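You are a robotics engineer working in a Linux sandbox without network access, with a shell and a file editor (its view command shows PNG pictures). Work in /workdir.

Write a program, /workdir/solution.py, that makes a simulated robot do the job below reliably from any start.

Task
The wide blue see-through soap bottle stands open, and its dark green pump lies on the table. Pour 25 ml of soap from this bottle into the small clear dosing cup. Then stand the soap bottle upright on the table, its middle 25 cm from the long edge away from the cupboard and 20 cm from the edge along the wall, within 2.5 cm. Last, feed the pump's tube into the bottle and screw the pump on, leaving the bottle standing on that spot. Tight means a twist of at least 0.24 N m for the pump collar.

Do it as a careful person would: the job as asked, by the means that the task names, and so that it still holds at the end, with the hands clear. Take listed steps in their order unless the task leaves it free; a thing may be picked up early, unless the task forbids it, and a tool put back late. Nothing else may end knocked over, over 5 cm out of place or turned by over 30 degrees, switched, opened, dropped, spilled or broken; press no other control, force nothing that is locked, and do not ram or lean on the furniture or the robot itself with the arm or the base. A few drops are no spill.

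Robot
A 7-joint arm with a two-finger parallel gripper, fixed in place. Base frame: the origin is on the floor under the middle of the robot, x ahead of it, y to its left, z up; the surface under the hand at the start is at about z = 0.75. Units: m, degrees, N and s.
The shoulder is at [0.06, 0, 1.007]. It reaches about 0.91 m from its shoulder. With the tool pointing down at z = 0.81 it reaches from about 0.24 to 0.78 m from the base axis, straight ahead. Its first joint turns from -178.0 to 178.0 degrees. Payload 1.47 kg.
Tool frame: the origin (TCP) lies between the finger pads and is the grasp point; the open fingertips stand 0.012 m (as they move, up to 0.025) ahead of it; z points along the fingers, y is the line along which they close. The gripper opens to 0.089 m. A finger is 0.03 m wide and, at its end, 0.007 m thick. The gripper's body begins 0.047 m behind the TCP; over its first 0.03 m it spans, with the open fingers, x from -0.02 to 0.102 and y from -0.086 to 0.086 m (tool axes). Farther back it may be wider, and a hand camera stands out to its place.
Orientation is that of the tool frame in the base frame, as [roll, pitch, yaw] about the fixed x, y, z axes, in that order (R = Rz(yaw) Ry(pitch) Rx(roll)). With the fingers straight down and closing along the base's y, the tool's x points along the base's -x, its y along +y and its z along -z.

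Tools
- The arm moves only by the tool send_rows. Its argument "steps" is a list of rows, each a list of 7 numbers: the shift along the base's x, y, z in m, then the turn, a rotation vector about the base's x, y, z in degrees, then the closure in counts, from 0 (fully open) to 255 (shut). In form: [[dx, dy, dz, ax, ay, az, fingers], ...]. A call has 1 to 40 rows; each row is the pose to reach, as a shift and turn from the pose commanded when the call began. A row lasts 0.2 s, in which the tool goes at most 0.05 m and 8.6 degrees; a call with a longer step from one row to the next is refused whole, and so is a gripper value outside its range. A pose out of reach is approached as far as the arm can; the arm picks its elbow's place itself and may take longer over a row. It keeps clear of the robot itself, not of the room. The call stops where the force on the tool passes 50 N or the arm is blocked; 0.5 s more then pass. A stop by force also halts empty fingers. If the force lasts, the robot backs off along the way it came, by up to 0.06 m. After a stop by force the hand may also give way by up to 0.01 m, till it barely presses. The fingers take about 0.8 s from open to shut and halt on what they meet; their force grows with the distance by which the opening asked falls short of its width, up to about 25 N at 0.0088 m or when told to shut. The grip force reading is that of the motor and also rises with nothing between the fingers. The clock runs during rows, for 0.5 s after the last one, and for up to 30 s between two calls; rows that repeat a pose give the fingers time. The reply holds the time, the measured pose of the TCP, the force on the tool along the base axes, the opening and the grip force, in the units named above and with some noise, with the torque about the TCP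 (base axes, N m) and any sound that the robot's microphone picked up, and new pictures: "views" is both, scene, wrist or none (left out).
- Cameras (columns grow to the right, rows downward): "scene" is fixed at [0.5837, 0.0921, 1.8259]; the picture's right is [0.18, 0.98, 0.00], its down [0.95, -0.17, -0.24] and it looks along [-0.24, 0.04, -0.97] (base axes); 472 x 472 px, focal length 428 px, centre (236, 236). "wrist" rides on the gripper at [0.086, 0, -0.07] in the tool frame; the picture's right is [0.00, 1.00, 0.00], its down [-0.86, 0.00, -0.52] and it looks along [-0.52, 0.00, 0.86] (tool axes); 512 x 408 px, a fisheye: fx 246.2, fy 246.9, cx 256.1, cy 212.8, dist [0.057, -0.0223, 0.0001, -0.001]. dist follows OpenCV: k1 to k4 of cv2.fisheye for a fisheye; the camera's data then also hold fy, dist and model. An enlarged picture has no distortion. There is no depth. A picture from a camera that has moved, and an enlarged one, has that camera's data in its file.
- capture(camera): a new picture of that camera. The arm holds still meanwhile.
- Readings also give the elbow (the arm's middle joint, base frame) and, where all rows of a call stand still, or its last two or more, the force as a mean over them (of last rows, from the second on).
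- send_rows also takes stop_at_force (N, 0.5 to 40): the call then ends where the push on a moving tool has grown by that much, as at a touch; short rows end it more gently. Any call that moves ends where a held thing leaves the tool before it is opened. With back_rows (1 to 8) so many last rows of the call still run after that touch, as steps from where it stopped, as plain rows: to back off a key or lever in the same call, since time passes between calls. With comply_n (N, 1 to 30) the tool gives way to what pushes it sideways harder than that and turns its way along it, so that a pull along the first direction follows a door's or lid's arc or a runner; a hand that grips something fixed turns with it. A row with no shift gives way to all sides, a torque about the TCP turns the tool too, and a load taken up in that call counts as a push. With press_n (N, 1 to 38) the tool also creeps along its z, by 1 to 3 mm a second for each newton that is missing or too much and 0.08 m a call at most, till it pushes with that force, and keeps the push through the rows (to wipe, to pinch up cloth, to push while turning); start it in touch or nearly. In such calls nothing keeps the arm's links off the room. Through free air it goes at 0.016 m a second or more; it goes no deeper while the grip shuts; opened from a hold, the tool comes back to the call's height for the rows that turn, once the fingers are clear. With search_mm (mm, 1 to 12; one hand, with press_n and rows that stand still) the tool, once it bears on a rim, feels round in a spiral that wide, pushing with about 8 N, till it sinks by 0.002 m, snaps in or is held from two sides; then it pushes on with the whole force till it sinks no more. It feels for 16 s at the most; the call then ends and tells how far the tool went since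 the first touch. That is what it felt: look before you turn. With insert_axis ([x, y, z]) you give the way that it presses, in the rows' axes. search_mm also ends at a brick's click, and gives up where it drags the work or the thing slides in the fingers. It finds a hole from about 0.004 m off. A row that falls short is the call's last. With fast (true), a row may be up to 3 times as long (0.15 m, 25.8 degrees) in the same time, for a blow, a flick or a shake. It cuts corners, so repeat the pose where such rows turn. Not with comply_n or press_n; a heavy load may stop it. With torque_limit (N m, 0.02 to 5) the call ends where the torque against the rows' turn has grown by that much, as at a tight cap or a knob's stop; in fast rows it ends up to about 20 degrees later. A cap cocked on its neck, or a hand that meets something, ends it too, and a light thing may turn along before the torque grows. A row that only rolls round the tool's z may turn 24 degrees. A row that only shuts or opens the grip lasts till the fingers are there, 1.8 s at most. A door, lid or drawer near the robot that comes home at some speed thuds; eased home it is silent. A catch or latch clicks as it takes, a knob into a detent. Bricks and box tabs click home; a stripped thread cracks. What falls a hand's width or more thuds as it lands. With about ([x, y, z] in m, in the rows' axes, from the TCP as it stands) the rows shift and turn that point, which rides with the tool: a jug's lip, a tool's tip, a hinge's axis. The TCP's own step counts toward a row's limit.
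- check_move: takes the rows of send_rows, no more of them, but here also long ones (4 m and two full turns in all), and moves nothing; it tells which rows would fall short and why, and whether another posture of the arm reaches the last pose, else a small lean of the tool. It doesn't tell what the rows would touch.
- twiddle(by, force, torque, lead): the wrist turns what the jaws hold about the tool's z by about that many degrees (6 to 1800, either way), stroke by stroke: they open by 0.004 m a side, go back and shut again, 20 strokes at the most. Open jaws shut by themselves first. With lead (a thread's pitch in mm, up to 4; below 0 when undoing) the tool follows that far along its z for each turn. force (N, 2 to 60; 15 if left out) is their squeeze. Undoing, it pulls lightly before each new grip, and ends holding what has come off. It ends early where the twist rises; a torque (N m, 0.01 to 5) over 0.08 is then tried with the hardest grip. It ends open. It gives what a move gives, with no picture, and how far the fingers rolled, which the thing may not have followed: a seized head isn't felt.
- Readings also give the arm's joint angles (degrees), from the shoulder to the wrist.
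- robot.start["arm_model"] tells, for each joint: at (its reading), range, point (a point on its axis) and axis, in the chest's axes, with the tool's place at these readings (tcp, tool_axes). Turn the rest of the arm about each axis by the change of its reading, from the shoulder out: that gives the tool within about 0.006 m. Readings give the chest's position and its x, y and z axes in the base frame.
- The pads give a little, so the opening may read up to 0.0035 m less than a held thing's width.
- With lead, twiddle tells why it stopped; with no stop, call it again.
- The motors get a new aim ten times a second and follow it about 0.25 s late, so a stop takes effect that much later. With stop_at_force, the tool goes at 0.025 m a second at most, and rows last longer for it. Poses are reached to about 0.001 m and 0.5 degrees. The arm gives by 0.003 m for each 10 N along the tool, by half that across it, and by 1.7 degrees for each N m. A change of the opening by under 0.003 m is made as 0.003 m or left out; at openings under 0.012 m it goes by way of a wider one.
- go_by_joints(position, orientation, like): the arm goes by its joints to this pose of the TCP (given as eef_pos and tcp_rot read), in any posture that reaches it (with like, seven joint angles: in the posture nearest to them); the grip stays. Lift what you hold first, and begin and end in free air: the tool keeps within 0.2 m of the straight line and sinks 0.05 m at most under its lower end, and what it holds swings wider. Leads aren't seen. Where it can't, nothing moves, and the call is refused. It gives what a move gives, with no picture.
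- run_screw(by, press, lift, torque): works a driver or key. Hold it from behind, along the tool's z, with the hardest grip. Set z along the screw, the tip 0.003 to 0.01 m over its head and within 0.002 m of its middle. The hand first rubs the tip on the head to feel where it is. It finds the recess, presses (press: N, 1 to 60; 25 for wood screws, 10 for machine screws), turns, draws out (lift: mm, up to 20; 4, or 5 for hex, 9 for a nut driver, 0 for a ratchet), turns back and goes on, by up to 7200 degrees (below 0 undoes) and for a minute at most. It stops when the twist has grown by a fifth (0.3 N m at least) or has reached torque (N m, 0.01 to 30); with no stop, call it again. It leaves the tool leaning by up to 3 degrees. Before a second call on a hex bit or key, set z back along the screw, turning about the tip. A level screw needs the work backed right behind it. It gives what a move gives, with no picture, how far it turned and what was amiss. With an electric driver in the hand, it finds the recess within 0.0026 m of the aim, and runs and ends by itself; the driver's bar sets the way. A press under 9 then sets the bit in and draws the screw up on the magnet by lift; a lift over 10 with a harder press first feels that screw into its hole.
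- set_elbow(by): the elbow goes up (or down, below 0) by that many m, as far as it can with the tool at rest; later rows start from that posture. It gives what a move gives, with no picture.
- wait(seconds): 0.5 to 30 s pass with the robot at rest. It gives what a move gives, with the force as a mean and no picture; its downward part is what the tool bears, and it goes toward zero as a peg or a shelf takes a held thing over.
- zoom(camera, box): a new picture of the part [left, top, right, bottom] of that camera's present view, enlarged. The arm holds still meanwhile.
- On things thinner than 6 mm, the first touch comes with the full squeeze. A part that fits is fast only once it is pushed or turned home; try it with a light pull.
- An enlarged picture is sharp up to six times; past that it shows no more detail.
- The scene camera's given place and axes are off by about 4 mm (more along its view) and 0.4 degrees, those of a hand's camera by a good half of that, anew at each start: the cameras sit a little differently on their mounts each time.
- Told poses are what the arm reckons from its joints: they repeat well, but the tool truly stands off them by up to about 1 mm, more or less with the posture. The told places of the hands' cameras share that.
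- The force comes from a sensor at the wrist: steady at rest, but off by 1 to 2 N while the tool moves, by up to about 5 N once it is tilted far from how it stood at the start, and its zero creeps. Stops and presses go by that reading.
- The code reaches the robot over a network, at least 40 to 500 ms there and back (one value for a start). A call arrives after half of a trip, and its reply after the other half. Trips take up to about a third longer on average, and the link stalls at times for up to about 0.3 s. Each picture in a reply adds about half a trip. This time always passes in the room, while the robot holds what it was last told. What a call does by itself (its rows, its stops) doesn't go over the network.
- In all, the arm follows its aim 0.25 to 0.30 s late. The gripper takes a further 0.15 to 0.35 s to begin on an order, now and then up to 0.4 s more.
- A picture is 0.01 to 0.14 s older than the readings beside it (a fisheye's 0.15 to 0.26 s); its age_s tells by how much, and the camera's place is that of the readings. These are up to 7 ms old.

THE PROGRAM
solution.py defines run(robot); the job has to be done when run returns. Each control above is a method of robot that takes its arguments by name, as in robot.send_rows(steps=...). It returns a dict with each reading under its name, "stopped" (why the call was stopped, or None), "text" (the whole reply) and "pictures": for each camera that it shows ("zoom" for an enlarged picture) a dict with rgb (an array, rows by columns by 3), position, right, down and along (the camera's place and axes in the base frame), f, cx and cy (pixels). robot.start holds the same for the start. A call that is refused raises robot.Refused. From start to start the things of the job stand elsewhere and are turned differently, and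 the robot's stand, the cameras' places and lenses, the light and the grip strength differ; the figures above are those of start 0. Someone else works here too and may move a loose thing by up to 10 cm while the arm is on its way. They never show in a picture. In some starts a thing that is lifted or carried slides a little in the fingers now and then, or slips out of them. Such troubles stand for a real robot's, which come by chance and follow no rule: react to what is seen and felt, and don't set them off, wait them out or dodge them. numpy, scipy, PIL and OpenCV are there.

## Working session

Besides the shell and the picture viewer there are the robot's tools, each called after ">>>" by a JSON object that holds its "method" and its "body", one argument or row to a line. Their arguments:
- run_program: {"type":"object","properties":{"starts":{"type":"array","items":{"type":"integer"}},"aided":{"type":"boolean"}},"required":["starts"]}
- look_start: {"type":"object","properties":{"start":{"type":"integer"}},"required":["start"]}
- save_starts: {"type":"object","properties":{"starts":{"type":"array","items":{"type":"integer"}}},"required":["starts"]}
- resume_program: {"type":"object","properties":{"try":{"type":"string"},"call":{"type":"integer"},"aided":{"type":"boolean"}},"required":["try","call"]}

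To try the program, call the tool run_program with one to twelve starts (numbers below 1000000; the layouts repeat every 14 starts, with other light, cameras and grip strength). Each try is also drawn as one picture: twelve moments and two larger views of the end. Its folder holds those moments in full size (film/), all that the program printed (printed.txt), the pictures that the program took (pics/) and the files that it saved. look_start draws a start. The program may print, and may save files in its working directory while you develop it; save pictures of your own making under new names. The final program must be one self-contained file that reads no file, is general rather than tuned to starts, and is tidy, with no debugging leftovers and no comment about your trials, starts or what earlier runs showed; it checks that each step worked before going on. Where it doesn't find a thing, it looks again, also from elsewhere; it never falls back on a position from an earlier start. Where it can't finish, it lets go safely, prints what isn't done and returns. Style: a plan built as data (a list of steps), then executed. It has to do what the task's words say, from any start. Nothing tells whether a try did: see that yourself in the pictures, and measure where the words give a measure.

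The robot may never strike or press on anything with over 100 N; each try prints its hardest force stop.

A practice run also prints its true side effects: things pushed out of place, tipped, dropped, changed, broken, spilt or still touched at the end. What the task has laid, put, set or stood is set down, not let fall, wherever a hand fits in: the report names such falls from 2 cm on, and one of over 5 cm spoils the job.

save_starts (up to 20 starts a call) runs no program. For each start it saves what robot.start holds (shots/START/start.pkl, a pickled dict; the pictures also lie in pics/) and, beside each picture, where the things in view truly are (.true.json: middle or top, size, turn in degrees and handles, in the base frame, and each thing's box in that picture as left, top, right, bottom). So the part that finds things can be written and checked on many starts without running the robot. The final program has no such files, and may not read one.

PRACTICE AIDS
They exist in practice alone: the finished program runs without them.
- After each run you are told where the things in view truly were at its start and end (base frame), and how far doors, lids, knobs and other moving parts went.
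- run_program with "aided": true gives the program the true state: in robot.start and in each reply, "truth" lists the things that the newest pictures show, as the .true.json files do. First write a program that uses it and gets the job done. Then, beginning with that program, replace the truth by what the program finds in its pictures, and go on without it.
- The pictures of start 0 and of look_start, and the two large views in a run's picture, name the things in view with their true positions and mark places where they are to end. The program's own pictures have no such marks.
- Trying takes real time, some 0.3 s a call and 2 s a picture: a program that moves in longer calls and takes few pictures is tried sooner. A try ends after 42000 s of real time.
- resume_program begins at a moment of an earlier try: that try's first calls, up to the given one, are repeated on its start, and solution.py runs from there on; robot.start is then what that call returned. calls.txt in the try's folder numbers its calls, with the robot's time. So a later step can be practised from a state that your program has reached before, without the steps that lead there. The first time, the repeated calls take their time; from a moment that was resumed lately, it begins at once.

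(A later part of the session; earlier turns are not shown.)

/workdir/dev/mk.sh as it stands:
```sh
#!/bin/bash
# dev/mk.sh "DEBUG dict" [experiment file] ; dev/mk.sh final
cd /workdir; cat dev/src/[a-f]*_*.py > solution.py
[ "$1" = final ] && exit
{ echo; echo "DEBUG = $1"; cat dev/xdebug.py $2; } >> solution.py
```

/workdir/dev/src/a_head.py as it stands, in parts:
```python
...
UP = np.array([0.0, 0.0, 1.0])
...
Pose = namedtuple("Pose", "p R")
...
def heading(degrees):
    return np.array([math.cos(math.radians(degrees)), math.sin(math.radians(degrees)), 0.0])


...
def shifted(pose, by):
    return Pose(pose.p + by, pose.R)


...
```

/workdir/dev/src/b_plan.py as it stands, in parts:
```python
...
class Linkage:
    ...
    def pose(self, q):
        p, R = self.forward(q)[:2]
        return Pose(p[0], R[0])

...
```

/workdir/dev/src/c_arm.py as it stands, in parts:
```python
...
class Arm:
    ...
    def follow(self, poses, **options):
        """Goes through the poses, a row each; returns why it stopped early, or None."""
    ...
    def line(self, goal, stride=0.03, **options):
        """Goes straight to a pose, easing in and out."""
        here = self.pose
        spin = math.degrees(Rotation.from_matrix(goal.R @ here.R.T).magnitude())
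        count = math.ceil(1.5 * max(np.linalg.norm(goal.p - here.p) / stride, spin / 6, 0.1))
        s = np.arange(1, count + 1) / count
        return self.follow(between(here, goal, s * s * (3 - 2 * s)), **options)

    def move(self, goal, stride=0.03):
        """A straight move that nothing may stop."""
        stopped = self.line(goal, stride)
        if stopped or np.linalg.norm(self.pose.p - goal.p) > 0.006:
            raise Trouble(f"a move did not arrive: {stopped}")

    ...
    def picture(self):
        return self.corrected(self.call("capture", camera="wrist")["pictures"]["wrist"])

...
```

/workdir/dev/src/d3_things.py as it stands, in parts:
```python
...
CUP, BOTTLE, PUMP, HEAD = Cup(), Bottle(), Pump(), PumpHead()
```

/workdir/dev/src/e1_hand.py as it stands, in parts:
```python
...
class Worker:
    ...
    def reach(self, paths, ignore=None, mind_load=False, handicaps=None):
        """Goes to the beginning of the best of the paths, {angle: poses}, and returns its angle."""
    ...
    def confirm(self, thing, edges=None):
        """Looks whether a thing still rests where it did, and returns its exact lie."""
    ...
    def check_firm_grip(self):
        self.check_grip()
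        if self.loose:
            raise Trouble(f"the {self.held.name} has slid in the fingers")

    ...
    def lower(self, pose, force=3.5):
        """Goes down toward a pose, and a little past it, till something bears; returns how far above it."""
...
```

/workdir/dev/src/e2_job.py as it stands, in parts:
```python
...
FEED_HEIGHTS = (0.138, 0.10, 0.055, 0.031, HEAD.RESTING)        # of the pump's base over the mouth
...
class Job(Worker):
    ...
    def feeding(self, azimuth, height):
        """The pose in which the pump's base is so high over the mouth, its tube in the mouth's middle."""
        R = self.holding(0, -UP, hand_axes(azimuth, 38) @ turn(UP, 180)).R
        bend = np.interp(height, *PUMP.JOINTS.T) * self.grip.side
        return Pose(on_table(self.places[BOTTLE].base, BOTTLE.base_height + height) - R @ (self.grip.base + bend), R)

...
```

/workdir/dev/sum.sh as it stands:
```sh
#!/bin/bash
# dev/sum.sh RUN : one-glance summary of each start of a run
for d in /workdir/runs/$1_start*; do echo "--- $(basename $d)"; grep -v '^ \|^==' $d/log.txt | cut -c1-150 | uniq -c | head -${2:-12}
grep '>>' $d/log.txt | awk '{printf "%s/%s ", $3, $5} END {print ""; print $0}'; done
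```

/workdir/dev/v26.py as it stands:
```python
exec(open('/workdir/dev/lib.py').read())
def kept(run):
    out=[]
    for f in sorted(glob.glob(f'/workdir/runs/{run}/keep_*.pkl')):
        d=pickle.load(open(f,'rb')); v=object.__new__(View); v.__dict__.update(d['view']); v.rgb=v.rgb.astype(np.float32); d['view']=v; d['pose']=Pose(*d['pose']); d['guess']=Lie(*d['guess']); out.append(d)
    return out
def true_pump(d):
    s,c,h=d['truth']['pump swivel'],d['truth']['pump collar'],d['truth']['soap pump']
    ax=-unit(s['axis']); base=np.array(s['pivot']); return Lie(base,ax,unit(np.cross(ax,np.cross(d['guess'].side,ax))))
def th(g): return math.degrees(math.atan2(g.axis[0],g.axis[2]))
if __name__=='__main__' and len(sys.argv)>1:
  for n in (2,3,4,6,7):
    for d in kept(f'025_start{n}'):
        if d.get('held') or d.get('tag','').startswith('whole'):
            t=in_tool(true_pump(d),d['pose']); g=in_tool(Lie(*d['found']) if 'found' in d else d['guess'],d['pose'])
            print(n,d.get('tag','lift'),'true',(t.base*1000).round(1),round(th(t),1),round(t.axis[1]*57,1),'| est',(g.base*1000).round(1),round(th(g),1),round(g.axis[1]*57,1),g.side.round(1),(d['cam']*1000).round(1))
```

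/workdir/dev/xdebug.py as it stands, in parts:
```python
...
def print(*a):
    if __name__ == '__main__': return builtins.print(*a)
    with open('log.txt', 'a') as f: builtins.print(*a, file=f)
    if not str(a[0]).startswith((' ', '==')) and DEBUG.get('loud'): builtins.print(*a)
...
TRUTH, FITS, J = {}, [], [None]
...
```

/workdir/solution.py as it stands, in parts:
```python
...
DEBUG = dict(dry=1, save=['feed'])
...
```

>>> {"method": "run_program", "body": {
  "starts": [0,1,3,4,5,6,7],
  "aided": true
}}

```text
start 0: the program ran to its end; ended at 812 s after 446 calls; force stops 0; side effects: none; picture: runs/039_start0/film.png
truly, at the start (base frame, m): soap pump bottle middle [0.389, 0.142, 0.817], turned 77.0 degrees; dosing cup middle [0.328, -0.102, 0.774], turned 143.0 degrees; table top top [0.7, 0.025, 0.75], turned 0.0 degrees; white spray button middle [0.556, 0.496, 0.859], slid to -0.0 (shut 0.0, open 0.005); spray top middle [0.556, 0.496, 0.803], turned -25.0 degrees
truly, at the end (base frame, m): soap pump bottle middle [0.477, 0.452, 0.817], turned 11.0 degrees; dosing cup middle [0.328, -0.102, 0.774], turned 143.0 degrees; table top top [0.7, 0.025, 0.75], turned 0.0 degrees; soap pump middle [0.479, 0.456, 0.917], slid to -0.0 (shut 0.0, open 0.011); pump swivel middle [0.477, 0.452, 0.897], turned to -0.0 degrees (shut 0.0, open 360.0); pump collar middle [0.477, 0.452, 0.829], turned 62.0 degrees; white spray button middle [0.556, 0.496, 0.859], slid to -0.0 (shut 0.0, open 0.005); spray hood middle [0.556, 0.496, 0.856], turned -25.0 degrees; spray top middle [0.556, 0.496, 0.803], turned -25.0 degrees; blue spray button middle [0.617, 0.486, 0.874], slid to -0.0 (shut 0.0, open 0.005); slim spray bottle middle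 [0.556, 0.496, 0.795], turned -25.0 degrees; spray top middle [0.617, 0.486, 0.811], turned 20.0 degrees; tall spray bottle middle [0.617, 0.486, 0.803], turned 20.0 degrees
truly, parts that move: white spray button slides from 0 (shut) to 5 (open) mm: -0 at the start, -0 to -0 on the way, -0 at the end; blue spray button slides from 0 (shut) to 5 (open) mm: -0 at the start, -0 to -0 on the way, -0 at the end; soap pump slides from 0 (shut) to 11 (open) mm: -0 at the start, -0 to -0 on the way, -0 at the end; kitchen scale tare button slides from 0 (shut) to 2 (open) mm: -0 at the start, -0 to -0 on the way, -0 at the end; pump swivel turns from 0 (shut) to 360 (open) degrees: -0 at the start, -0 to -0 on the way, -0 at the end

start 1: the program ran to its end; ended at 401 s after 222 calls; force stops 0; side effects: none; picture: runs/039_start1/film.png
truly, at the start (base frame, m): soap pump bottle middle [0.567, -0.013, 0.817], turned 37.0 degrees; dosing cup middle [0.381, 0.006, 0.774], turned 122.0 degrees; table top top [0.7, -0.075, 0.75], turned 0.0 degrees; bottle cap middle [0.6, -0.38, 0.831], turned -85.0 degrees; jar lid middle [0.59, -0.25, 0.779], turned 0.0 degrees; travel jar middle [0.59, -0.25, 0.766], turned 0.0 degrees; medium travel bottle middle [0.6, -0.38, 0.793], turned -85.0 degrees; bottle cap middle [0.69, -0.385, 0.831], turned -95.0 degrees; sponge middle [0.72, -0.25, 0.766]; medium travel bottle middle [0.69, -0.385, 0.793], turned -95.0 degrees
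truly, at the end (base frame, m): soap pump bottle middle [0.488, 0.356, 0.817], turned -30.0 degrees; dosing cup middle [0.381, 0.006, 0.774], turned 122.0 degrees; table top top [0.7, -0.075, 0.75], turned 0.0 degrees; soap pump middle [0.492, 0.357, 0.913], slid to -0.0 (shut 0.0, open 0.011); pump swivel middle [0.488, 0.356, 0.893], turned to -0.0 degrees (shut 0.0, open 360.0); pump collar middle [0.488, 0.356, 0.825], turned 23.0 degrees; white spray button middle [0.699, 0.25, 0.859], slid to -0.0 (shut 0.0, open 0.005); spray hood middle [0.699, 0.25, 0.856], turned -25.0 degrees; spray top middle [0.699, 0.25, 0.803], turned -25.0 degrees; blue spray button middle [0.761, 0.24, 0.874], slid to -0.0 (shut 0.0, open 0.005); slim spray bottle middle [0.699, 0.25, 0.795], turned -25.0 degrees; spray top middle [0.761, 0.24, 0.811], turned 20.0 degrees; tall spray bottle middle [0.761, 0.24, 0.803], turned 20.0 degrees
truly, parts that move: white spray button slides from 0 (shut) to 5 (open) mm: -0 at the start, -0 to -0 on the way, -0 at the end; soap pump slides from 0 (shut) to 11 (open) mm: -0 at the start, -0 to -0 on the way, -0 at the end; blue spray button slides from 0 (shut) to 5 (open) mm: -0 at the start, -0 to -0 on the way, -0 at the end; pump swivel turns from 0 (shut) to 360 (open) degrees: -0 at the start, -0 to -0 on the way, -0 at the end

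start 3: the program ran to its end; ended at 495 s after 273 calls; force stops 0; side effects: none; picture: runs/039_start3/film.png
truly, at the start (base frame, m): soap pump bottle middle [0.397, 0.227, 0.817], turned -99.0 degrees; dosing cup middle [0.481, 0.243, 0.774], turned -113.0 degrees; table top top [0.75, -0.025, 0.75], turned 0.0 degrees; jar lid middle [0.64, -0.2, 0.779], turned 0.0 degrees
truly, at the end (base frame, m): soap pump bottle middle [0.534, 0.403, 0.817], turned 152.0 degrees; dosing cup middle [0.481, 0.243, 0.774], turned -113.0 degrees; table top top [0.75, -0.025, 0.75], turned 0.0 degrees; soap pump middle [0.532, 0.4, 0.913], slid to -0.0 (shut 0.0, open 0.011); pump swivel middle [0.534, 0.403, 0.893], turned to -0.0 degrees (shut 0.0, open 360.0); pump collar middle [0.534, 0.403, 0.825], turned -126.0 degrees; white spray button middle [0.854, 0.446, 0.859], slid to -0.0 (shut 0.0, open 0.005); spray hood middle [0.854, 0.446, 0.856], turned -25.0 degrees; spray top middle [0.854, 0.446, 0.803], turned -25.0 degrees; slim spray bottle middle [0.854, 0.446, 0.795], turned -25.0 degrees
truly, parts that move: white spray button slides from 0 (shut) to 5 (open) mm: -0 at the start, -0 to -0 on the way, -0 at the end; blue spray button slides from 0 (shut) to 5 (open) mm: -0 at the start, -0 to -0 on the way, -0 at the end; soap pump slides from 0 (shut) to 11 (open) mm: -0 at the start, -0 to -0 on the way, -0 at the end; pump swivel turns from 0 (shut) to 360 (open) degrees: -0 at the start, -0 to -0 on the way, -0 at the end

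start 4: the program ran to its end; ended at 712 s after 320 calls; force stops 0; side effects: none; picture: runs/039_start4/film.png
truly, at the start (base frame, m): soap pump bottle middle [0.541, 0.112, 0.817], turned -10.0 degrees; dosing cup middle [0.416, -0.035, 0.774], turned -1.0 degrees; table top top [0.7, -0.075, 0.75], turned 0.0 degrees; jar lid middle [0.59, -0.25, 0.779], turned 0.0 degrees; travel jar middle [0.59, -0.25, 0.766], turned 0.0 degrees; bottle cap middle [0.6, -0.38, 0.831], turned -85.0 degrees; medium travel bottle middle [0.6, -0.38, 0.793], turned -85.0 degrees; bottle cap middle [0.69, -0.385, 0.831], turned -95.0 degrees; sponge middle [0.72, -0.25, 0.766]; soap pump middle [0.656, 0.101, 0.76], slid to -0.0 (shut 0.0, open 0.011); pump swivel middle [0.653, 0.122, 0.763], turned to -0.0 degrees (shut 0.0, open 360.0); medium travel bottle middle [0.69, -0.385, 0.793], turned -95.0 degrees
truly, at the end (base frame, m): soap pump bottle middle [0.48, 0.353, 0.817], turned -169.0 degrees; table top top [0.7, -0.075, 0.75], turned 0.0 degrees; soap pump middle [0.476, 0.353, 0.913], slid to -0.0 (shut 0.0, open 0.011); pump swivel middle [0.48, 0.353, 0.893], turned to 0.0 degrees (shut 0.0, open 360.0); pump collar middle [0.48, 0.353, 0.825], turned 170.0 degrees; white spray button middle [0.699, 0.281, 0.859], slid to -0.0 (shut 0.0, open 0.005); spray hood middle [0.699, 0.281, 0.856], turned -25.0 degrees; spray top middle [0.699, 0.281, 0.803], turned -25.0 degrees; blue spray button middle [0.761, 0.271, 0.874], slid to -0.0 (shut 0.0, open 0.005); slim spray bottle middle [0.699, 0.281, 0.795], turned -25.0 degrees; spray top middle [0.761, 0.271, 0.811], turned 20.0 degrees; tall spray bottle middle [0.761, 0.271, 0.803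], turned 20.0 degrees
truly, parts that move: soap pump slides from 0 (shut) to 11 (open) mm: -0 at the start, -0 to -0 on the way, -0 at the end; pump swivel turns from 0 (shut) to 360 (open) degrees: -0 at the start, -0 to -0 on the way, 0 at the end; white spray button slides from 0 (shut) to 5 (open) mm: -0 at the start, -0 to -0 on the way, -0 at the end; blue spray button slides from 0 (shut) to 5 (open) mm: -0 at the start, -0 to -0 on the way, -0 at the end

start 5: the program ran to its end; ended at 535 s after 298 calls; force stops 0; side effects: none; picture: runs/039_start5/film.png
truly, at the start (base frame, m): soap pump bottle middle [0.665, 0.468, 0.817], turned -41.0 degrees; dosing cup middle [0.467, -0.096, 0.774], turned 68.0 degrees; table top top [0.7, -0.025, 0.75], turned 0.0 degrees; soap pump middle [0.656, 0.151, 0.76], slid to -0.0 (shut 0.0, open 0.011); jar lid middle [0.59, -0.2, 0.779], turned 0.0 degrees
truly, at the end (base frame, m): soap pump bottle middle [0.482, 0.405, 0.817], turned -141.0 degrees; table top top [0.7, -0.025, 0.75], turned 0.0 degrees; soap pump middle [0.481, 0.401, 0.913], slid to -0.0 (shut 0.0, open 0.011); pump swivel middle [0.482, 0.405, 0.893], turned to 0.3 degrees (shut 0.0, open 360.0); pump collar middle [0.482, 0.405, 0.825], turned -113.0 degrees; spray top middle [0.835, 0.446, 0.803], turned -25.0 degrees; slim spray bottle middle [0.835, 0.446, 0.795], turned -25.0 degrees; blue spray button middle [0.896, 0.436, 0.874], slid to -0.0 (shut 0.0, open 0.005); spray top middle [0.896, 0.436, 0.811], turned 20.0 degrees; tall spray bottle middle [0.896, 0.436, 0.803], turned 20.0 degrees
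truly, parts that move: soap pump slides from 0 (shut) to 11 (open) mm: -0 at the start, -0 to -0 on the way, -0 at the end; white spray button slides from 0 (shut) to 5 (open) mm: -0 at the start, -0 to -0 on the way, -0 at the end; blue spray button slides from 0 (shut) to 5 (open) mm: -0 at the start, -0 to -0 on the way, -0 at the end; pump swivel turns from 0 (shut) to 360 (open) degrees: -0 at the start, -0 to 0.3 on the way, 0.3 at the end; kitchen scale tare button slides from 0 (shut) to 2 (open) mm: -0 at the start, -0 to -0 on the way, -0 at the end

start 6: the program ran to its end; ended at 529 s after 338 calls; force stops 0; side effects: none; picture: runs/039_start6/film.png
truly, at the start (base frame, m): soap pump bottle middle [0.41, 0.057, 0.817], turned 158.0 degrees; dosing cup middle [0.506, 0.082, 0.774], turned 87.0 degrees; table top top [0.75, -0.025, 0.75], turned 0.0 degrees
truly, at the end (base frame, m): soap pump bottle middle [0.532, 0.406, 0.817], turned 172.0 degrees; dosing cup middle [0.506, 0.082, 0.774], turned 87.0 degrees; soap pump middle [0.707, 0.151, 0.76], slid to -0.0 (shut 0.0, open 0.011); pump swivel middle [0.703, 0.171, 0.763], turned to 0.8 degrees (shut 0.0, open 360.0); pump collar middle [0.704, 0.238, 0.771], turned 1.0 degrees; white spray button middle [0.749, 0.277, 0.859], slid to -0.0 (shut 0.0, open 0.005); spray hood middle [0.749, 0.277, 0.856], turned -25.0 degrees; spray top middle [0.749, 0.277, 0.803], turned -25.0 degrees; blue spray button middle [0.811, 0.267, 0.874], slid to -0.0 (shut 0.0, open 0.005); spray top middle [0.811, 0.267, 0.811], turned 20.0 degrees; slim spray bottle middle [0.749, 0.277, 0.795], turned -25.0 degrees; tall spray bottle middle [0.811, 0.267, 0.803], turned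 20.0 degrees; khaki cloth middle [1.047, -0.174, 0.764], its own corners [[0.908, -0.308, 0.753], [1.13, -0.386, 0.753], [1.199, -0.044, 0.753], [0.982, 0.038, 0.753]], 52% lying open
truly, parts that move: white spray button slides from 0 (shut) to 5 (open) mm: -0 at the start, -0 to -0 on the way, -0 at the end; blue spray button slides from 0 (shut) to 5 (open) mm: -0 at the start, -0 to -0 on the way, -0 at the end; soap pump slides from 0 (shut) to 11 (open) mm: -0 at the start, -0 to -0 on the way, -0 at the end; pump swivel turns from 0 (shut) to 360 (open) degrees: -0 at the start, -0 to 0.8 on the way, 0.8 at the end

start 7: the program ran to its end; ended at 557 s after 324 calls; force stops 0; side effects: none; picture: runs/039_start7/film.png
truly, at the start (base frame, m): soap pump bottle middle [0.615, 0.453, 0.817], turned 126.0 degrees; dosing cup middle [0.469, 0.05, 0.774], turned -58.0 degrees; table top top [0.7, 0.025, 0.75], turned 0.0 degrees
truly, at the end (base frame, m): soap pump bottle middle [0.484, 0.452, 0.817], turned 142.0 degrees; dosing cup middle [0.469, 0.05, 0.774], turned -58.0 degrees; soap pump middle [0.656, 0.2, 0.76], slid to -0.0 (shut 0.0, open 0.011); pump swivel middle [0.653, 0.22, 0.763], turned to 1.2 degrees (shut 0.0, open 360.0); pump collar middle [0.655, 0.287, 0.771], turned 0.0 degrees; sponge middle [0.72, -0.15, 0.766]; khaki cloth middle [0.997, -0.124, 0.764], its own corners [[0.858, -0.258, 0.753], [1.08, -0.336, 0.753], [1.149, 0.006, 0.753], [0.932, 0.088, 0.753]], 52% lying open
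truly, parts that move: white spray button slides from 0 (shut) to 5 (open) mm: -0 at the start, -0 to -0 on the way, -0 at the end; blue spray button slides from 0 (shut) to 5 (open) mm: -0 at the start, -0 to -0 on the way, -0 at the end; soap pump slides from 0 (shut) to 11 (open) mm: -0 at the start, -0 to -0 on the way, -0 at the end; pump swivel turns from 0 (shut) to 360 (open) degrees: -0 at the start, -0 to 1.2 on the way, 1.2 at the end
```

```bash
cd /workdir; dev/sum.sh 039 14
```

```text
--- 039_start0
      1 pick up the pump: a move did not arrive: stopped in row 7: the held thing left the tool; the commanded pose is now the measured one
      1 the pump slipped out of the fingers
      3 feed the tube into the bottle: the pump caught on the bottle's mouth
      1 feed the tube into the bottle: a move did not arrive: the held thing left the tool; the commanded pose is now the measured one
      1 the pump slipped out of the fingers
      2 feed the tube into the bottle: the pump caught on the bottle's mouth
     14 screw the pump down: the arm finds no free way there
      1 Not done: see how the pump sits; screw the pump down; tighten the collar on the spot
7.3/51 None/51 7.0/51 None/51 7.0/51 None/51 6.9/51 None/51 7.2/51 None/51 6.9/51 None/51 6.9/51 None/51 7.2/51 None/51 7.3/51 None/51 6.8/51 None/51 7.1/51 None/51 6.8/51 None/51 6.9/51 None/51 6.9/51 None/51 
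   >> seat None rel 51 pivot 0.894 off [-9. -2.] tilt 0 0 share 0.78 tugs 0
--- 039_start1
      1 Done, with 25.0 ml in the cup.
6.7/-227 6.7/-13 6.7/-161 None/64 1.1/64 1.1/58 1.1/54 1.1/53 None/53 1.0/53 
   >> seat 1.0 rel 53 pivot 0.89 off [ 2. -3.] tilt 0 0 share 0.90 tugs 4
--- 039_start3
      1 feed the tube into the bottle: the pump caught on the bottle's mouth
      1 Done, with 25.0 ml in the cup.
7.3/-197 7.3/15 7.3/-131 7.3/-263 None/-268 1.7/-268 1.7/85 1.7/83 1.7/83 None/82 1.8/82 
   >> seat 1.8 rel 82 pivot 0.89 off [-1. -4.] tilt 0 0 share 0.86 tugs 4
--- 039_start4
      2 feed the tube into the bottle: the pump caught on the bottle's mouth
      1 feed the tube into the bottle: the soap bottle is not where it was
      1 Done, with 25.0 ml in the cup.
7.5/57 7.5/-94 7.5/-241 None/-15 2.4/-15 2.4/-20 2.4/-21 2.4/-21 2.4/-21 None/-21 3.4/-21 
   >> seat 3.4 rel -21 pivot 0.89 off [-4. -3.] tilt 0 0 share 0.74 tugs 4
--- 039_start5
      1 feed the tube into the bottle: a move did not arrive: the held thing left the tool; the commanded pose is now the measured one
      1 the pump slipped out of the fingers
      1 feed the tube into the bottle: the pump caught on the bottle's mouth
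      1 Done, with 25.0 ml in the cup.
7.4/-253 7.4/-42 7.4/-190 None/36 2.6/36 2.6/30 2.6/29 2.6/28 None/28 2.1/28 
   >> seat 2.1 rel 28 pivot 0.89 off [-3. -3.] tilt 0 0 share 0.86 tugs 4
--- 039_start6
      8 feed the tube into the bottle: the pump caught on the bottle's mouth
      1 Not done: pick up the pump; feed the tube into the bottle; see how the pump sits; screw the pump down; tighten the collar on the spot


--- 039_start7
      8 feed the tube into the bottle: the pump caught on the bottle's mouth
      1 Not done: pick up the pump; feed the tube into the bottle; see how the pump sits; screw the pump down; tighten the collar on the spot
```

```bash
cd /workdir; for s in 6 7; do echo "--- $s"; sed -n '/== pick up the pump/,$p' runs/039_start$s/log.txt | cut -c1-200 | head -34 | awk '/fit pump/{n++; if(n%2==1 && n>4) next} {print}'; done
```

```text
--- 6
== pick up the pump t 117.8
      fit pump s 0.72 moved [ 0.4  1.6 -1. ] err [-1.1  2.  -0. ] side 1 ax [0.02 0.99 0.13] 1.3s
      fit pump s 0.82 moved [-0.5 -0.7  1.4] err [-1.6  1.3  1.4] side 2 ax [0.02 0.99 0.12] 1.4s
      fit pump s 0.72 moved [ 0.3  0.4 -1.5] err [-1.2  1.7 -0.1] side -0 ax [0.02 0.99 0.13] 1.3s
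      fit pump s 0.85 moved [-0.4  1.  -0.2] err [-0.7  2.1 -0.6] grip [-13.   -0.2  10.5] th 51.8 y -0.6 [0. 1. 0.] 1.2s
== feed the tube into the bottle t 136.0
      fit pump s 0.81 moved [-0.4 -0.1  0.8] err [ 0.5 -0.8 -2.9] grip [-13.7   0.2  10.1] th 51.5 y -0.4 [ 0.  1. -0.] 1.2s
      fit soap bottle s 0.55 moved [-0.8  0.2  1.6] err [-1.6 -0.  -0.9] 0.9s
      fit pump s 0.81 moved [0.3 0.5 0.2] err [ 0.5  0.  -3.2] grip [-14.1  -0.3  10.2] th 51.3 y -0.4 [ 0.1  1.  -0.1] 1.1s
      fit soap bottle s 0.67 moved [ 0.5  0.2 -0.8] err [-1.1  0.2 -1.7] 0.9s
      fit pump s 0.80 moved [-0.2 -0.5 -0.3] err [-0.4 -0.3 -2.8] grip [-13.7   0.1  10.2] th 51.3 y -0.4 [ 0.1  1.  -0.1] 1.1s
      fit soap bottle s 0.64 moved [ 0.3 -0.5  0.6] err [-0.8 -0.3 -1. ] 0.9s
      fit pump s 0.73 moved [-0.3  0.2  0.2] err [ 0.   0.  -3.2] grip [-14.1   0.3  10.4] th 51.3 y -0.4 [ 0.1  1.  -0.1] 1.2s
      fit soap bottle s 0.61 moved [-0.1 -1.1  0.6] err [-0.8 -1.4 -0.4] 0.8s
      fit pump s 0.74 moved [-1.   1.8  0.9] err [-1.3  1.  -2.2] grip [-16.1   0.2  11.5] th 48.1 y -0.6 [ 0.1  1.  -0.1] 1.1s
      fit soap bottle s 0.58 moved [-0.3  1.8 -0.8] err [-1.1  0.4 -1.2] 0.8s
   send_rows{'stop_at_force': 3.5} t 176.6 p [0.5424, 0.3921, 0.902] rot [179.0, 48.5, -60.4] F [0.4, 0.1, 0.4] T [0.06, 0.03, 0.04] w 0.0272 27.5 stopped in row 4: the force on the tool changed by as
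   send_rows{'stop_at_force': 3.5} t 177.7 p [0.5428, 0.3922, 0.9023] rot [178.9, 48.0, -61.0] F [0.4, 0.1, -0.3] T [0.02, 0.04, 0.05] w 0.0272 27.8 stopped in row 2: the force on the tool changed by 
feed the tube into the bottle: the pump caught on the bottle's mouth
   saved 186.8
== feed the tube into the bottle t 186.8
      fit pump s 0.87 moved [-1.1 -1.7 -0.5] err [-0.2 -0.4 -3.1] grip [-14.2   0.3  10.2] th 51.3 y -0.3 [ 0.1  1.  -0.1] 1.2s
      fit soap bottle s 0.53 moved [-0.7 -1.4  0.8] err [-1.8 -0.9 -0.4] 0.6s
      fit pump s 0.87 moved [-0.2 -0.1 -0.3] err [-0.2 -0.2 -3.2] grip [-13.8   0.5  10.3] th 51.4 y -0.2 [ 0.1  1.  -0.2] 1.0s
      fit soap bottle s 0.71 moved [ 0.5  0.1 -0.1] err [-1.4 -0.9 -0.5] 0.9s
      fit pump s 0.82 moved [0.2 0.2 0.4] err [ 0.2  0.5 -3.2] grip [-14.3   0.4  10.3] th 51.1 y -0.2 [ 0.2  1.  -0.2] 1.1s
--- 7
== pick up the pump t 111.5
      fit pump s 0.75 moved [ 1.7 -1.2 -1.4] err [ 0.4  2.3 -0.1] side 3 ax [0.02 0.99 0.13] 1.3s
      fit pump s 0.85 moved [0.8 0.5 3.5] err [1.2 2.9 3.4] side 1 ax [0.02 0.99 0.11] 1.3s
      fit pump s 0.74 moved [ 0.1 -0.6 -2.7] err [1.3 2.3 0.7] side 4 ax [0.02 0.99 0.13] 1.3s
      fit pump s 0.84 moved [ 1.5  1.3 -0.3] err [1.3 3.6 0.4] grip [-13.9   0.9   9.1] th 51.4 y 0.7 [-0.  1.  0.] 1.2s
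== feed the tube into the bottle t 131.8
      fit pump s 0.84 moved [-0.  -0.1  0.5] err [-1.6 -0.7 -2.5] grip [-14.2   0.9   8.7] th 50.9 y 0.6 [ 0.  1. -0.] 1.2s
      fit soap bottle s 0.53 moved [ 0.1 -0.6  1.6] err [ 1.2  1.2 -0.5] 1.0s
      fit pump s 0.81 moved [ 0.  -0.   0.2] err [-1.5  0.2 -2.3] grip [-14.5   0.9   8.6] th 50.8 y 0.6 [ 0.1  1.  -0.1] 1.2s
      fit soap bottle s 0.62 moved [-1.6  1.6 -1.7] err [-0.4  2.8 -2.2] 1.0s
      fit pump s 0.80 moved [-0.2  0.2  0.1] err [-1.2  0.6 -2.3] grip [-14.7   1.    8.8] th 50.7 y 0.4 [ 0.1  1.  -0.1] 1.2s
      fit soap bottle s 0.62 moved [-0.8  2.2 -1. ] err [-1.1  5.  -3.2] 1.0s
      fit pump s 0.77 moved [-0.   0.2 -0.1] err [-1.1  0.  -2.5] grip [-14.8   0.9   9. ] th 50.9 y 0.5 [ 0.1  1.  -0.1] 1.2s
      fit soap bottle s 0.47 moved [ 0.8 -1.4 -2.7] err [-0.4  3.6 -5.9] 0.9s
      fit pump s 0.70 moved [-0.6  1.6  1. ] err [-1.2  1.9 -2. ] grip [-16.6   1.1   9.7] th 48.2 y 0.1 [ 0.  1. -0.] 1.1s
      fit soap bottle s 0.45 moved [-0.4  0.7  0.7] err [-0.8  4.3 -5.2] 0.8s
   send_rows{'stop_at_force': 3.5} t 175.7 p [0.4897, 0.439, 0.9] rot [179.7, 48.3, -75.3] F [-0.4, -0.1, 1.2] T [-0.03, -0.06, -0.04] w 0.0273 27.5 stopped in row 3: the force on the tool changed by 
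   send_rows{'stop_at_force': 3.5} t 176.8 p [0.4898, 0.439, 0.9] rot [179.7, 48.3, -75.3] F [-0.7, 0.0, 0.9] T [-0.01, -0.07, -0.08] w 0.0273 27.6 stopped in row 2: the force on the tool changed by a
feed the tube into the bottle: the pump caught on the bottle's mouth
   saved 187.5
== feed the tube into the bottle t 187.5
      fit pump s 0.84 moved [-3.   1.4 -1.3] err [-0.3  2.2 -3. ] grip [-13.4   1.7   8.1] th 50.7 y 0.3 [ 0.   1.  -0.1] 0.8s
      fit soap bottle s 0.44 moved [ 2.1 -4.3  4. ] err [ 1.3 -0.1 -1.2] 0.7s
      fit pump s 0.86 moved [-0.1 -0.2  0.2] err [ 0.4  1.3 -2.2] grip [-13.7   1.6   8. ] th 50.8 y 0.3 [ 0.1  1.  -0.1] 1.1s
      fit soap bottle s 0.54 moved [0.1 0.6 0.7] err [ 1.4  0.5 -0.5] 0.9s
      fit pump s 0.82 moved [0.4 0.3 0.2] err [ 0.9  1.7 -2.7] grip [-14.1   1.9   8.2] th 50.8 y 0.3 [ 0.1  1.  -0.1] 1.2s
```

```bash
cd /workdir; grep -n "wait" runs/039_start6/calls.txt | head -8; grep -n "wait" runs/039_start7/calls.txt | head -8; ls runs/039_start6/*.pkl | head -3; cat dev/v30.py | head -60; sed -n '/== see how/,$p' runs/039_start0/log.txt | cut -c1-200 | head -8
```

```text
110:110 179.2 s wait
116:116 186.8 s wait
139:139 223.6 s wait
145:145 231.4 s wait
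169:169 272.8 s wait
175:175 280.4 s wait
197:197 317.6 s wait
203:203 325.2 s wait
103:103 178.5 s wait
109:109 187.5 s wait
133:133 230.3 s wait
139:139 238.7 s wait
161:161 277.0 s wait
167:167 285.4 s wait
191:191 329.2 s wait
197:197 337.6 s wait
runs/039_start6/state_186.8.pkl
runs/039_start6/state_231.4.pkl
runs/039_start6/state_280.4.pkl
exec(open('/workdir/dev/v26.py').read().split("if __name__")[0])
P0=dict(hr=7.7,h0=-32.7,h1=-21.0,sl=5.0,s0=-19.3,s1=-16.8,st=4.05,pr=8.6,p0=-7.9,cr=13.7,c0=1.0,c1=22.3,r1=5.65,a1=32,a2=35.7,r2=3.75,a3=42.6,a4=46.1,tr=2.2,tip=125.9,bend=4.2,j=105,jb=1.0)
def build(p):
    g=lambda k:p[k]
    TOP=[[(g('h0'),g('hr')),(g('h1')-1,g('hr'))],[(g('s0'),g('sl')),(g('s1'),g('sl'))],[(-15,g('st')),(-9,g('st'))],[(g('p0'),4),(g('p0'),g('pr')),(-2,g('pr'))],[(g('c0'),11),(g('c0'),g('cr')),(g('c1'),g('cr')),(g('c1'),6)]]
    B=[(g('c1'),g('cr')),(g('c0'),g('cr')),(g('p0'),g('pr')),(g('h1'),g('hr')),(g('h0'),g('hr'))]
    PUMP.shape=Shape(TOP+[[(24,g('r1')),(g('a1'),g('r1'))],[(g('a1'),g('r1')),(g('a2'),g('r2'))],[(g('a2'),g('r2')),(g('a3'),g('r2'))],[(g('a3'),g('r2')),(g('a4'),2.2)]],bands=B,spacing=1.5)
    PUMP.JOINTS=np.array([(46,0),(81,0),(g('j'),g('jb')),(g('tip'),g('bend'))])/1000
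    L=math.hypot(g('tip')-g('j'),g('bend')-g('jb')); r=g('tr')
    PUMP.TUBE=[Shape([[(0,r),(35,r)]]),Shape([[(0,r),(24,r)]]),Shape([[(0,r),(L,r)]],bands=[(L,r)]*6)]
S=[]
for n in (2,3,4,6,7):
    K={d.get('tag'):d for d in kept(f'025_start{n}')}
    T=[in_tool(true_pump(K['near'+k]),K['near'+k]['pose']) for k in '01']
    for k in '01':
        P=K['near'+k]['pose']; t=in_room(Lie(np.mean([x.base for x in T],0),unit(np.mean([x.axis for x in T],0)),T[0].side),P)
        t=t._replace(base=t.base+0.0023*t.axis, side=unit(np.cross(t.axis,np.cross(P.R[:,1],t.axis))))
        E=Edges(K['far'+k]['view'],K['near'+k]['view']); h=unit((t.base-E.eye)*[1,1,0]); F=Pose(t.base,np.c_[h,np.cross(UP,h),UP])
        S.append([E,t,F,t])
p=dict(P0)
def score(p):
    build(p); return np.mean([E.support(0.8,*PUMP.outline(l,E.eye))[0] for E,t,F,l in S])
for rnd in range(2):
    build(p)
    for s in S: s[3],_=s[0].find(PUMP,s[1],(0,0.003,0.002,2,0.5,0,0),s[2])
    print('z shift',np.mean([s[3].base[2]-s[1].base[2] for s in S])*1000, score(p))
    for k in p:
        c=p[k]+np.arange(-5,6)*(0.08 if k in('hr','sl','st','pr','cr','r1','r2','tr','jb') else 0.25 if k!='j' else 1)
        p[k]=round(float(c[np.argmax([score({**p,k:x}) for x in c])]),2)
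    print(p,score(p),flush=True)
== see how the pump sits t 669.2
      fit soap bottle s 0.39 moved [-0.4  0.5 -3.7] err [ 2.6 -0.  -4. ] 0.9s
      fit soap bottle s 0.38 moved [-3.3  0.7  0. ] err [-0.7  0.7  0. ] 0.8s
      fit pump's head s 0.72 moved [-0.2 -0.6 -4.7] err [-0.9  0.1 -2.7] side 46 ax [ 0.  0. -1.] 0.4s
   >> seat 7.3 rel 51 pivot 0.894 off [-9. -2.] tilt 0 0 share 0.78 tugs 0
== screw the pump down t 670.9
screw the pump down: the arm finds no free way there
   >> seat None rel 51 pivot 0.894 off [-9. -2.] tilt 0 0 share 0.78 tugs 0
```

```bash
cd /workdir; cat > dev/x6.py <<'EOF'
def off(tag):
    J[0].arm.picture(); b, s = TRUTH['soap pump bottle'], TRUTH['pump swivel']; r = J[0].arm.reply
    print(f"   {tag}: pivot-bottle {((np.array(s['pivot']) - b['centre']) * 1000).round()} bottle {b['centre']} tilt {TRUTH['pump collar']['tilt']} z {r['eef_pos'][2]} F {r['force']}")
def experiment(job):
    arm = job.arm; DEBUG['fits'] = DEBUG['moves'] = 0
    azimuth = job.reach({a: [shifted(job.feeding(a, 0.15), -0.08 * heading(a)), *(job.feeding(a, h) for h in FEED_HEIGHTS)] for a in range(-180, 180, 15)}, ignore=BOTTLE)
    job.check_firm_grip(); job.confirm(BOTTLE); arm.move(job.feeding(azimuth, 0.138), 0.015)
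    job.check_firm_grip(); job.confirm(BOTTLE); arm.move(job.feeding(azimuth, 0.138), 0.015)
    arm.line(job.feeding(azimuth, 0.10), 0.01); arm.line(job.feeding(azimuth, 0.055), 0.01)
    for d in ((0, 0), (1, 0), (-1, 0), (0, 1), (0, -1), (2.5, 0), (-2.5, 0), (0, 2.5), (0, -2.5)):
        arm.picture(); c = np.array(TRUTH['soap pump bottle']['centre']) - np.array(TRUTH['pump swivel']['pivot']); c[2] = 0
        by = c + np.r_[d, 0] / 1000
        p = Pose(np.r_[(arm.pose.p + by)[:2], job.feeding(azimuth, 0.031).p[2]], arm.pose.R); arm.line(p, 0.01); off(f'{d} over')
        above = job.lower(shifted(p, -0.023 * UP)); off(f'     lowered {above * 1000:.1f}')
        if above > 0.004:
            st = arm.follow([arm.pose] * 5, press_n=8, search_mm=4, insert_axis=[0, 0, -1]); print('      ', st, '|', arm.reply['text'][-330:] if d[0] > 2 else '', arm.reply['t']); off('     searched')
        arm.line(Pose(np.r_[arm.pose.p[:2], p.p[2] + 0.01], arm.pose.R), 0.01)
EOF
dev/mk.sh "dict(dry=1, resume='039_start6')" dev/x6.py
```

```text
(no output)
```

>>> {"method": "resume_program", "body": {
  "try": "039_start6",
  "call": 116,
  "aided": true
}}

```text
start 6: the program ran to its end; ended at 268 s after 66 calls; force stops 0; side effects: soap bottle/cap is still touched; picture: runs/040_start6/film.png
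truly, at the start (base frame, m): soap pump bottle middle [0.41, 0.057, 0.817], turned 158.0 degrees; dosing cup middle [0.506, 0.082, 0.774], turned 87.0 degrees; table top top [0.75, -0.025, 0.75], turned 0.0 degrees
truly, at the end (base frame, m): soap pump bottle middle [0.538, 0.402, 0.852], turned 177.0 degrees; dosing cup middle [0.506, 0.082, 0.774], turned 87.0 degrees; table top top [0.75, -0.025, 0.75], turned 0.0 degrees; pump swivel middle [0.537, 0.402, 0.932], turned to 0.1 degrees (shut 0.0, open 360.0); pump collar middle [0.538, 0.402, 0.864], turned -162.0 degrees; soap pump middle [0.533, 0.401, 0.952], slid to -0.0 (shut 0.0, open 0.011); white spray button middle [0.749, 0.277, 0.859], slid to -0.0 (shut 0.0, open 0.005); spray hood middle [0.749, 0.277, 0.856], turned -25.0 degrees; spray top middle [0.749, 0.277, 0.803], turned -25.0 degrees; slim spray bottle middle [0.749, 0.277, 0.795], turned -25.0 degrees; blue spray button middle [0.811, 0.267, 0.874], slid to -0.0 (shut 0.0, open 0.005); spray top middle [0.811, 0.267, 0.811], turned 20.0 degrees; tall spray bottle middle [0.811, 0.267, 0.803], turned 20.0 degrees
truly, parts that move: white spray button slides from 0 (shut) to 5 (open) mm: -0 at the start, -0 to -0 on the way, -0 at the end; blue spray button slides from 0 (shut) to 5 (open) mm: -0 at the start, -0 to -0 on the way, -0 at the end; soap pump slides from 0 (shut) to 11 (open) mm: -0 at the start, -0 to -0 on the way, -0 at the end; pump swivel turns from 0 (shut) to 360 (open) degrees: 0.1 at the start, 0.1 to 0.1 on the way, 0.1 at the end
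```

```bash
cd /workdir; cat runs/040_start6/log.txt | cut -c1-420
```

```text
   (0, 0) over: pivot-bottle [  0.   1. 101.] bottle [0.534, 0.408, 0.817] tilt 0 z 0.9104 F [0.3, 0.2, -0.7]
        lowered 13.2: pivot-bottle [ 1.  1. 91.] bottle [0.534, 0.408, 0.817] tilt 0 z 0.9009 F [0.3, 0.0, 0.7]
       None |  224.1
        searched: pivot-bottle [ 0.  1. 91.] bottle [0.534, 0.408, 0.817] tilt 1 z 0.9009 F [0.9, 1.2, 8.4]
   (1, 0) over: pivot-bottle [  1.   0. 101.] bottle [0.534, 0.407, 0.817] tilt 0 z 0.9107 F [0.6, 0.3, -0.4]
        lowered -1.1: pivot-bottle [ 0.  0. 77.] bottle [0.536, 0.408, 0.817] tilt 0 z 0.8866 F [0.5, 0.2, 0.1]
   (-1, 0) over: pivot-bottle [-1.  0. 77.] bottle [0.535, 0.407, 0.842] tilt 1 z 0.9113 F [0.2, 0.2, -1.8]
        lowered -1.1: pivot-bottle [ 0.  1. 77.] bottle [0.535, 0.406, 0.817] tilt 0 z 0.8866 F [0.6, 0.3, -0.4]
   (0, 1) over: pivot-bottle [-1.  1. 77.] bottle [0.534, 0.406, 0.841] tilt 1 z 0.9108 F [0.9, 0.5, -1.9]
        lowered -1.1: pivot-bottle [ 0.  1. 77.] bottle [0.534, 0.406, 0.817] tilt 0 z 0.8866 F [1.0, 0.4, 0.0]
   (0, -1) over: pivot-bottle [ 0.  1. 77.] bottle [0.535, 0.404, 0.841] tilt 1 z 0.9104 F [0.5, 0.7, -2.0]
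        lowered -1.2: pivot-bottle [-1.  1. 77.] bottle [0.536, 0.405, 0.817] tilt 0 z 0.8865 F [0.9, 0.3, -0.3]
   (2.5, 0) over: pivot-bottle [-1.  1. 77.] bottle [0.539, 0.405, 0.842] tilt 1 z 0.9108 F [0.7, 0.0, -2.4]
        lowered -1.1: pivot-bottle [ 0.  0. 77.] bottle [0.539, 0.406, 0.817] tilt 0 z 0.8866 F [0.7, 0.0, -0.9]
   (-2.5, 0) over: pivot-bottle [ 0.  1. 76.] bottle [0.536, 0.404, 0.841] tilt 1 z 0.9099 F [0.7, 0.1, -1.7]
        lowered -1.0: pivot-bottle [-1.  1. 77.] bottle [0.538, 0.404, 0.817] tilt 0 z 0.8867 F [1.0, 0.6, -0.5]
   (0, 2.5) over: pivot-bottle [-1.  0. 76.] bottle [0.537, 0.406, 0.841] tilt 1 z 0.9105 F [0.9, 0.3, -2.1]
        lowered -1.0: pivot-bottle [ 0.  1. 77.] bottle [0.537, 0.406, 0.817] tilt 1 z 0.8867 F [1.0, 0.4, 0.1]
   (0, -2.5) over: pivot-bottle [ 0.  1. 76.] bottle [0.537, 0.402, 0.842] tilt 1 z 0.9113 F [0.8, 0.4, -1.8]
        lowered -1.2: pivot-bottle [ 0.  1. 77.] bottle [0.537, 0.402, 0.817] tilt 1 z 0.8865 F [1.0, 0.3, -1.2]
```

```bash
cd /workdir; grep -n "search" -B2 runs/040_start6/calls.txt | cut -c1-300; cat > dev/x6.py <<'EOF'
def off(tag):
    J[0].arm.picture(); b, s = TRUTH['soap pump bottle'], TRUTH['pump swivel']; r = J[0].arm.reply
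    print(f"   {tag}: pivot-bottle {((np.array(s['pivot']) - b['centre']) * 1000).round()} bottle {b['centre']} tilt {TRUTH['pump collar']['tilt']} p {r['eef_pos']} F {r['force']} T {r['ft_torque']}")
def experiment(job):
    arm = job.arm; DEBUG['fits'] = DEBUG['moves'] = 0
    azimuth = job.reach({a: [shifted(job.feeding(a, 0.15), -0.08 * heading(a)), *(job.feeding(a, h) for h in FEED_HEIGHTS)] for a in range(-180, 180, 15)}, ignore=BOTTLE)
    job.check_firm_grip(); job.confirm(BOTTLE); arm.move(job.feeding(azimuth, 0.138), 0.015)
    job.check_firm_grip(); job.confirm(BOTTLE); arm.move(job.feeding(azimuth, 0.138), 0.015)
    arm.line(job.feeding(azimuth, 0.10), 0.01); arm.line(job.feeding(azimuth, 0.055), 0.01)
    for d, press in (((2, 1), 8), ((-2, 1), 4), ((0, -2.5), 12), ((2, 2), 2)):
        arm.picture(); c = np.array(TRUTH['soap pump bottle']['centre']) - np.array(TRUTH['pump swivel']['pivot']); c[2] = 0
        by = c + np.r_[d, 0] / 1000
        p = Pose(np.r_[(arm.pose.p + by)[:2], job.feeding(azimuth, 0.031).p[2]], arm.pose.R); arm.line(p, 0.01); off(f'{d} over')
        above = job.lower(shifted(p, -0.023 * UP)); off(f'     lowered {above * 1000:.1f}')
        if above < 0.004: return
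        arm.line(shifted(arm.pose, 0.002 * UP))
        st = arm.follow([arm.pose] * 10, press_n=press, search_mm=4, insert_axis=[0, 0, -1]); print('      ', st, '|', arm.reply['text'][:600].replace('\n', ' ')); off('     searched')
        if arm.pose.p[2] < p.p[2] - 0.018: return
        arm.line(Pose(np.r_[arm.pose.p[:2], p.p[2] + 0.005], arm.pose.R), 0.01)
EOF
dev/mk.sh "dict(dry=1, resume='039_start6')" dev/x6.py
```

```text
(no output)
```

>>> {"method": "resume_program", "body": {
  "try": "039_start6",
  "call": 116,
  "aided": true
}}

```text
start 6: the program ran to its end; ended at 289 s after 48 calls; force stops 0; side effects: soap bottle/cap is still touched; picture: runs/041_start6/film.png
truly, at the start (base frame, m): soap pump bottle middle [0.41, 0.057, 0.817], turned 158.0 degrees; dosing cup middle [0.506, 0.082, 0.774], turned 87.0 degrees; table top top [0.75, -0.025, 0.75], turned 0.0 degrees
truly, at the end (base frame, m): soap pump bottle middle [0.534, 0.415, 0.817], turned 172.0 degrees; dosing cup middle [0.506, 0.082, 0.774], turned 87.0 degrees; table top top [0.75, -0.025, 0.75], turned 0.0 degrees; pump swivel middle [0.534, 0.415, 0.897], turned to 0.1 degrees (shut 0.0, open 360.0); pump collar middle [0.534, 0.415, 0.829], turned -161.0 degrees; soap pump middle [0.531, 0.413, 0.917], slid to -0.0 (shut 0.0, open 0.011); white spray button middle [0.749, 0.277, 0.859], slid to -0.0 (shut 0.0, open 0.005); spray hood middle [0.749, 0.277, 0.856], turned -25.0 degrees; spray top middle [0.749, 0.277, 0.803], turned -25.0 degrees; slim spray bottle middle [0.749, 0.277, 0.795], turned -25.0 degrees; blue spray button middle [0.811, 0.267, 0.874], slid to -0.0 (shut 0.0, open 0.005); spray top middle [0.811, 0.267, 0.811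], turned 20.0 degrees; tall spray bottle middle [0.811, 0.267, 0.803], turned 20.0 degrees
truly, parts that move: pump swivel turns from 0 (shut) to 360 (open) degrees: 0.1 at the start, 0.1 to 0.1 on the way, 0.1 at the end; soap pump slides from 0 (shut) to 11 (open) mm: -0 at the start, -0 to -0 on the way, -0 at the end; blue spray button slides from 0 (shut) to 5 (open) mm: -0 at the start, -0 to -0 on the way, -0 at the end; white spray button slides from 0 (shut) to 5 (open) mm: -0 at the start, -0 to -0 on the way, -0 at the end
```

```bash
cd /workdir; cat runs/041_start6/log.txt | cut -c1-700
```

```text
   (2, 1) over: pivot-bottle [  2.   0. 101.] bottle [0.534, 0.408, 0.817] tilt 0 p [0.544, 0.3937, 0.9106] F [0.5, 0.5, -0.5] T [0.01, 0.05, 0.09]
        lowered 13.0: pivot-bottle [ 2.  0. 91.] bottle [0.534, 0.408, 0.817] tilt 0 p [0.5445, 0.3937, 0.9007] F [0.2, -0.1, 0.2] T [0.05, 0.04, 0.05]
       None | t: 225.3 eef_pos: [0.5448, 0.3947, 0.9008] tcp_rot: [-179.5, 51.8, -58.3] force: [0.3, 2.1, 8.3] mean force: [0.3, -0.02, 7.53] ft_torque: [0.01, 0.19, 0.12] grip_width: 0.0272 finger_force: 27.7 joint angles: [18.4, 39.8, 6.0, 82.4, 49.6, 74.8, 60.6] elbow: [0.2742, 0.0772, 1.199] joints allow a turn about the tool's z of: [120.0, -290.0] the tool went since the first touch: [-0.0001, 0.0007, 0.0] chest position: [-0.0001, -0.0001, 1.007] chest axes: [[1.0, 0.0, 0.0002], [0.0, 1.0, 0.0001], [-0.0002, -0.0001, 1.0]]
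        searched: pivot-bottle [ 1.  0. 91.] bottle [0.535, 0.409, 0.817] tilt 1 p [0.5448, 0.3947, 0.9008] F [0.3, 2.1, 8.3] T [0.01, 0.19, 0.12]
   (-2, 1) over: pivot-bottle [ -2.   1. 100.] bottle [0.535, 0.409, 0.817] tilt 0 p [0.5409, 0.3952, 0.9099] F [1.0, 0.1, -0.5] T [0.02, 0.05, 0.08]
        lowered 13.3: pivot-bottle [-1.  1. 91.] bottle [0.535, 0.409, 0.817] tilt 0 p [0.542, 0.3957, 0.901] F [0.9, 0.0, 0.8] T [-0.03, 0.06, 0.12]
       None | t: 248.5 eef_pos: [0.5432, 0.3979, 0.902] tcp_rot: [-179.8, 51.9, -59.3] force: [0.4, -1.0, 3.9] mean force: [0.6, -0.13, 3.88] ft_torque: [0.01, 0.09, 0.08] grip_width: 0.0272 finger_force: 28.0 joint angles: [18.2, 39.3, 6.8, 83.3, 49.8, 73.7, 61.2] elbow: [0.273, 0.0761, 1.201] joints allow a turn about the tool's z of: [120.0, -290.0] the tool went since the first touch: [0.0011, 0.0021, 0.0011] chest position: [-0.0001, -0.0001, 1.007] chest axes: [[1.0, 0.0, 0.0001], [0.0, 1.0, 0.0001], [-0.0001, -0.0001, 1.0]]
        searched: pivot-bottle [ 1.  1. 91.] bottle [0.534, 0.411, 0.818] tilt 1 p [0.5432, 0.3979, 0.902] F [0.4, -1.0, 3.9] T [0.01, 0.09, 0.08]
   (0, -2.5) over: pivot-bottle [  0.  -3. 101.] bottle [0.534, 0.41, 0.817] tilt 1 p [0.5426, 0.3921, 0.9104] F [0.5, 0.1, -0.4] T [0.03, 0.05, 0.08]
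        lowered 13.1: pivot-bottle [ 1. -2. 91.] bottle [0.534, 0.41, 0.817] tilt 1 p [0.5431, 0.3933, 0.9008] F [0.6, -0.1, 0.6] T [0.05, 0.06, 0.07]
       None | t: 271.9 eef_pos: [0.5429, 0.3934, 0.9006] tcp_rot: [-179.8, 52.0, -58.0] force: [0.5, -0.1, 7.7] mean force: [0.6, 0.38, 7.6] ft_torque: [0.13, 0.21, 0.16] grip_width: 0.0272 finger_force: 28.2 joint angles: [17.2, 40.0, 7.6, 82.4, 48.6, 74.9, 60.7] elbow: [0.276, 0.0739, 1.1981] joints allow a turn about the tool's z of: [120.0, -290.0] the tool went since the first touch: [-0.0004, 0.0002, -0.0001] chest position: [-0.0001, -0.0001, 1.007] chest axes: [[1.0, 0.0, 0.0002], [0.0, 1.0, 0.0001], [-0.0002, -0.0001, 1.0]]
        searched: pivot-bottle [ 0. -2. 91.] bottle [0.534, 0.41, 0.817] tilt 1 p [0.5429, 0.3934, 0.9006] F [0.5, -0.1, 7.7] T [0.13, 0.21, 0.16]
   (2, 2) over: pivot-bottle [  2.   2. 101.] bottle [0.534, 0.41, 0.817] tilt 0 p [0.5446, 0.3976, 0.9106] F [0.3, 0.0, -0.2] T [-0.01, 0.03, 0.09]
        lowered 13.1: pivot-bottle [ 1.  2. 91.] bottle [0.535, 0.411, 0.817] tilt 0 p [0.5444, 0.3981, 0.9008] F [1.1, 0.4, 0.8] T [-0.06, 0.05, 0.16]
       stopped in row 10: it sank and bears again, or is held from two sides; the commanded pose is now the measured one | t: 289.0 eef_pos: [0.5428, 0.4005, 0.8868] tcp_rot: [179.3, 51.7, -58.7] force: [0.6, 0.9, 1.8] mean force: [0.57, 0.03, 1.4] ft_torque: [-0.01, -0.02, 0.12] grip_width: 0.0272 finger_force: 27.8 joint angles: [17.7, 41.8, 8.0, 81.6, 48.2, 73.7, 61.1] elbow: [0.281, 0.0781, 1.1909] joints allow a turn about the tool's z of: [120.0, -290.0] the tool went since the first touch: [-0.0018, 0.0023, -0.0142] chest position: [0.0, 0.0, 1.007] chest axes: [[1.0, 0.0, 0.0], [0.0, 1.0, 0.0], [0.0, 0.0, 1.0]] stopped in row 10: it sank and bears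 again, or is held from two sides; th
        searched: pivot-bottle [ 0.  0. 77.] bottle [0.534, 0.415, 0.817] tilt 0 p [0.5428, 0.4005, 0.8868] F [0.6, 0.9, 1.8] T [-0.01, -0.02, 0.12]
```

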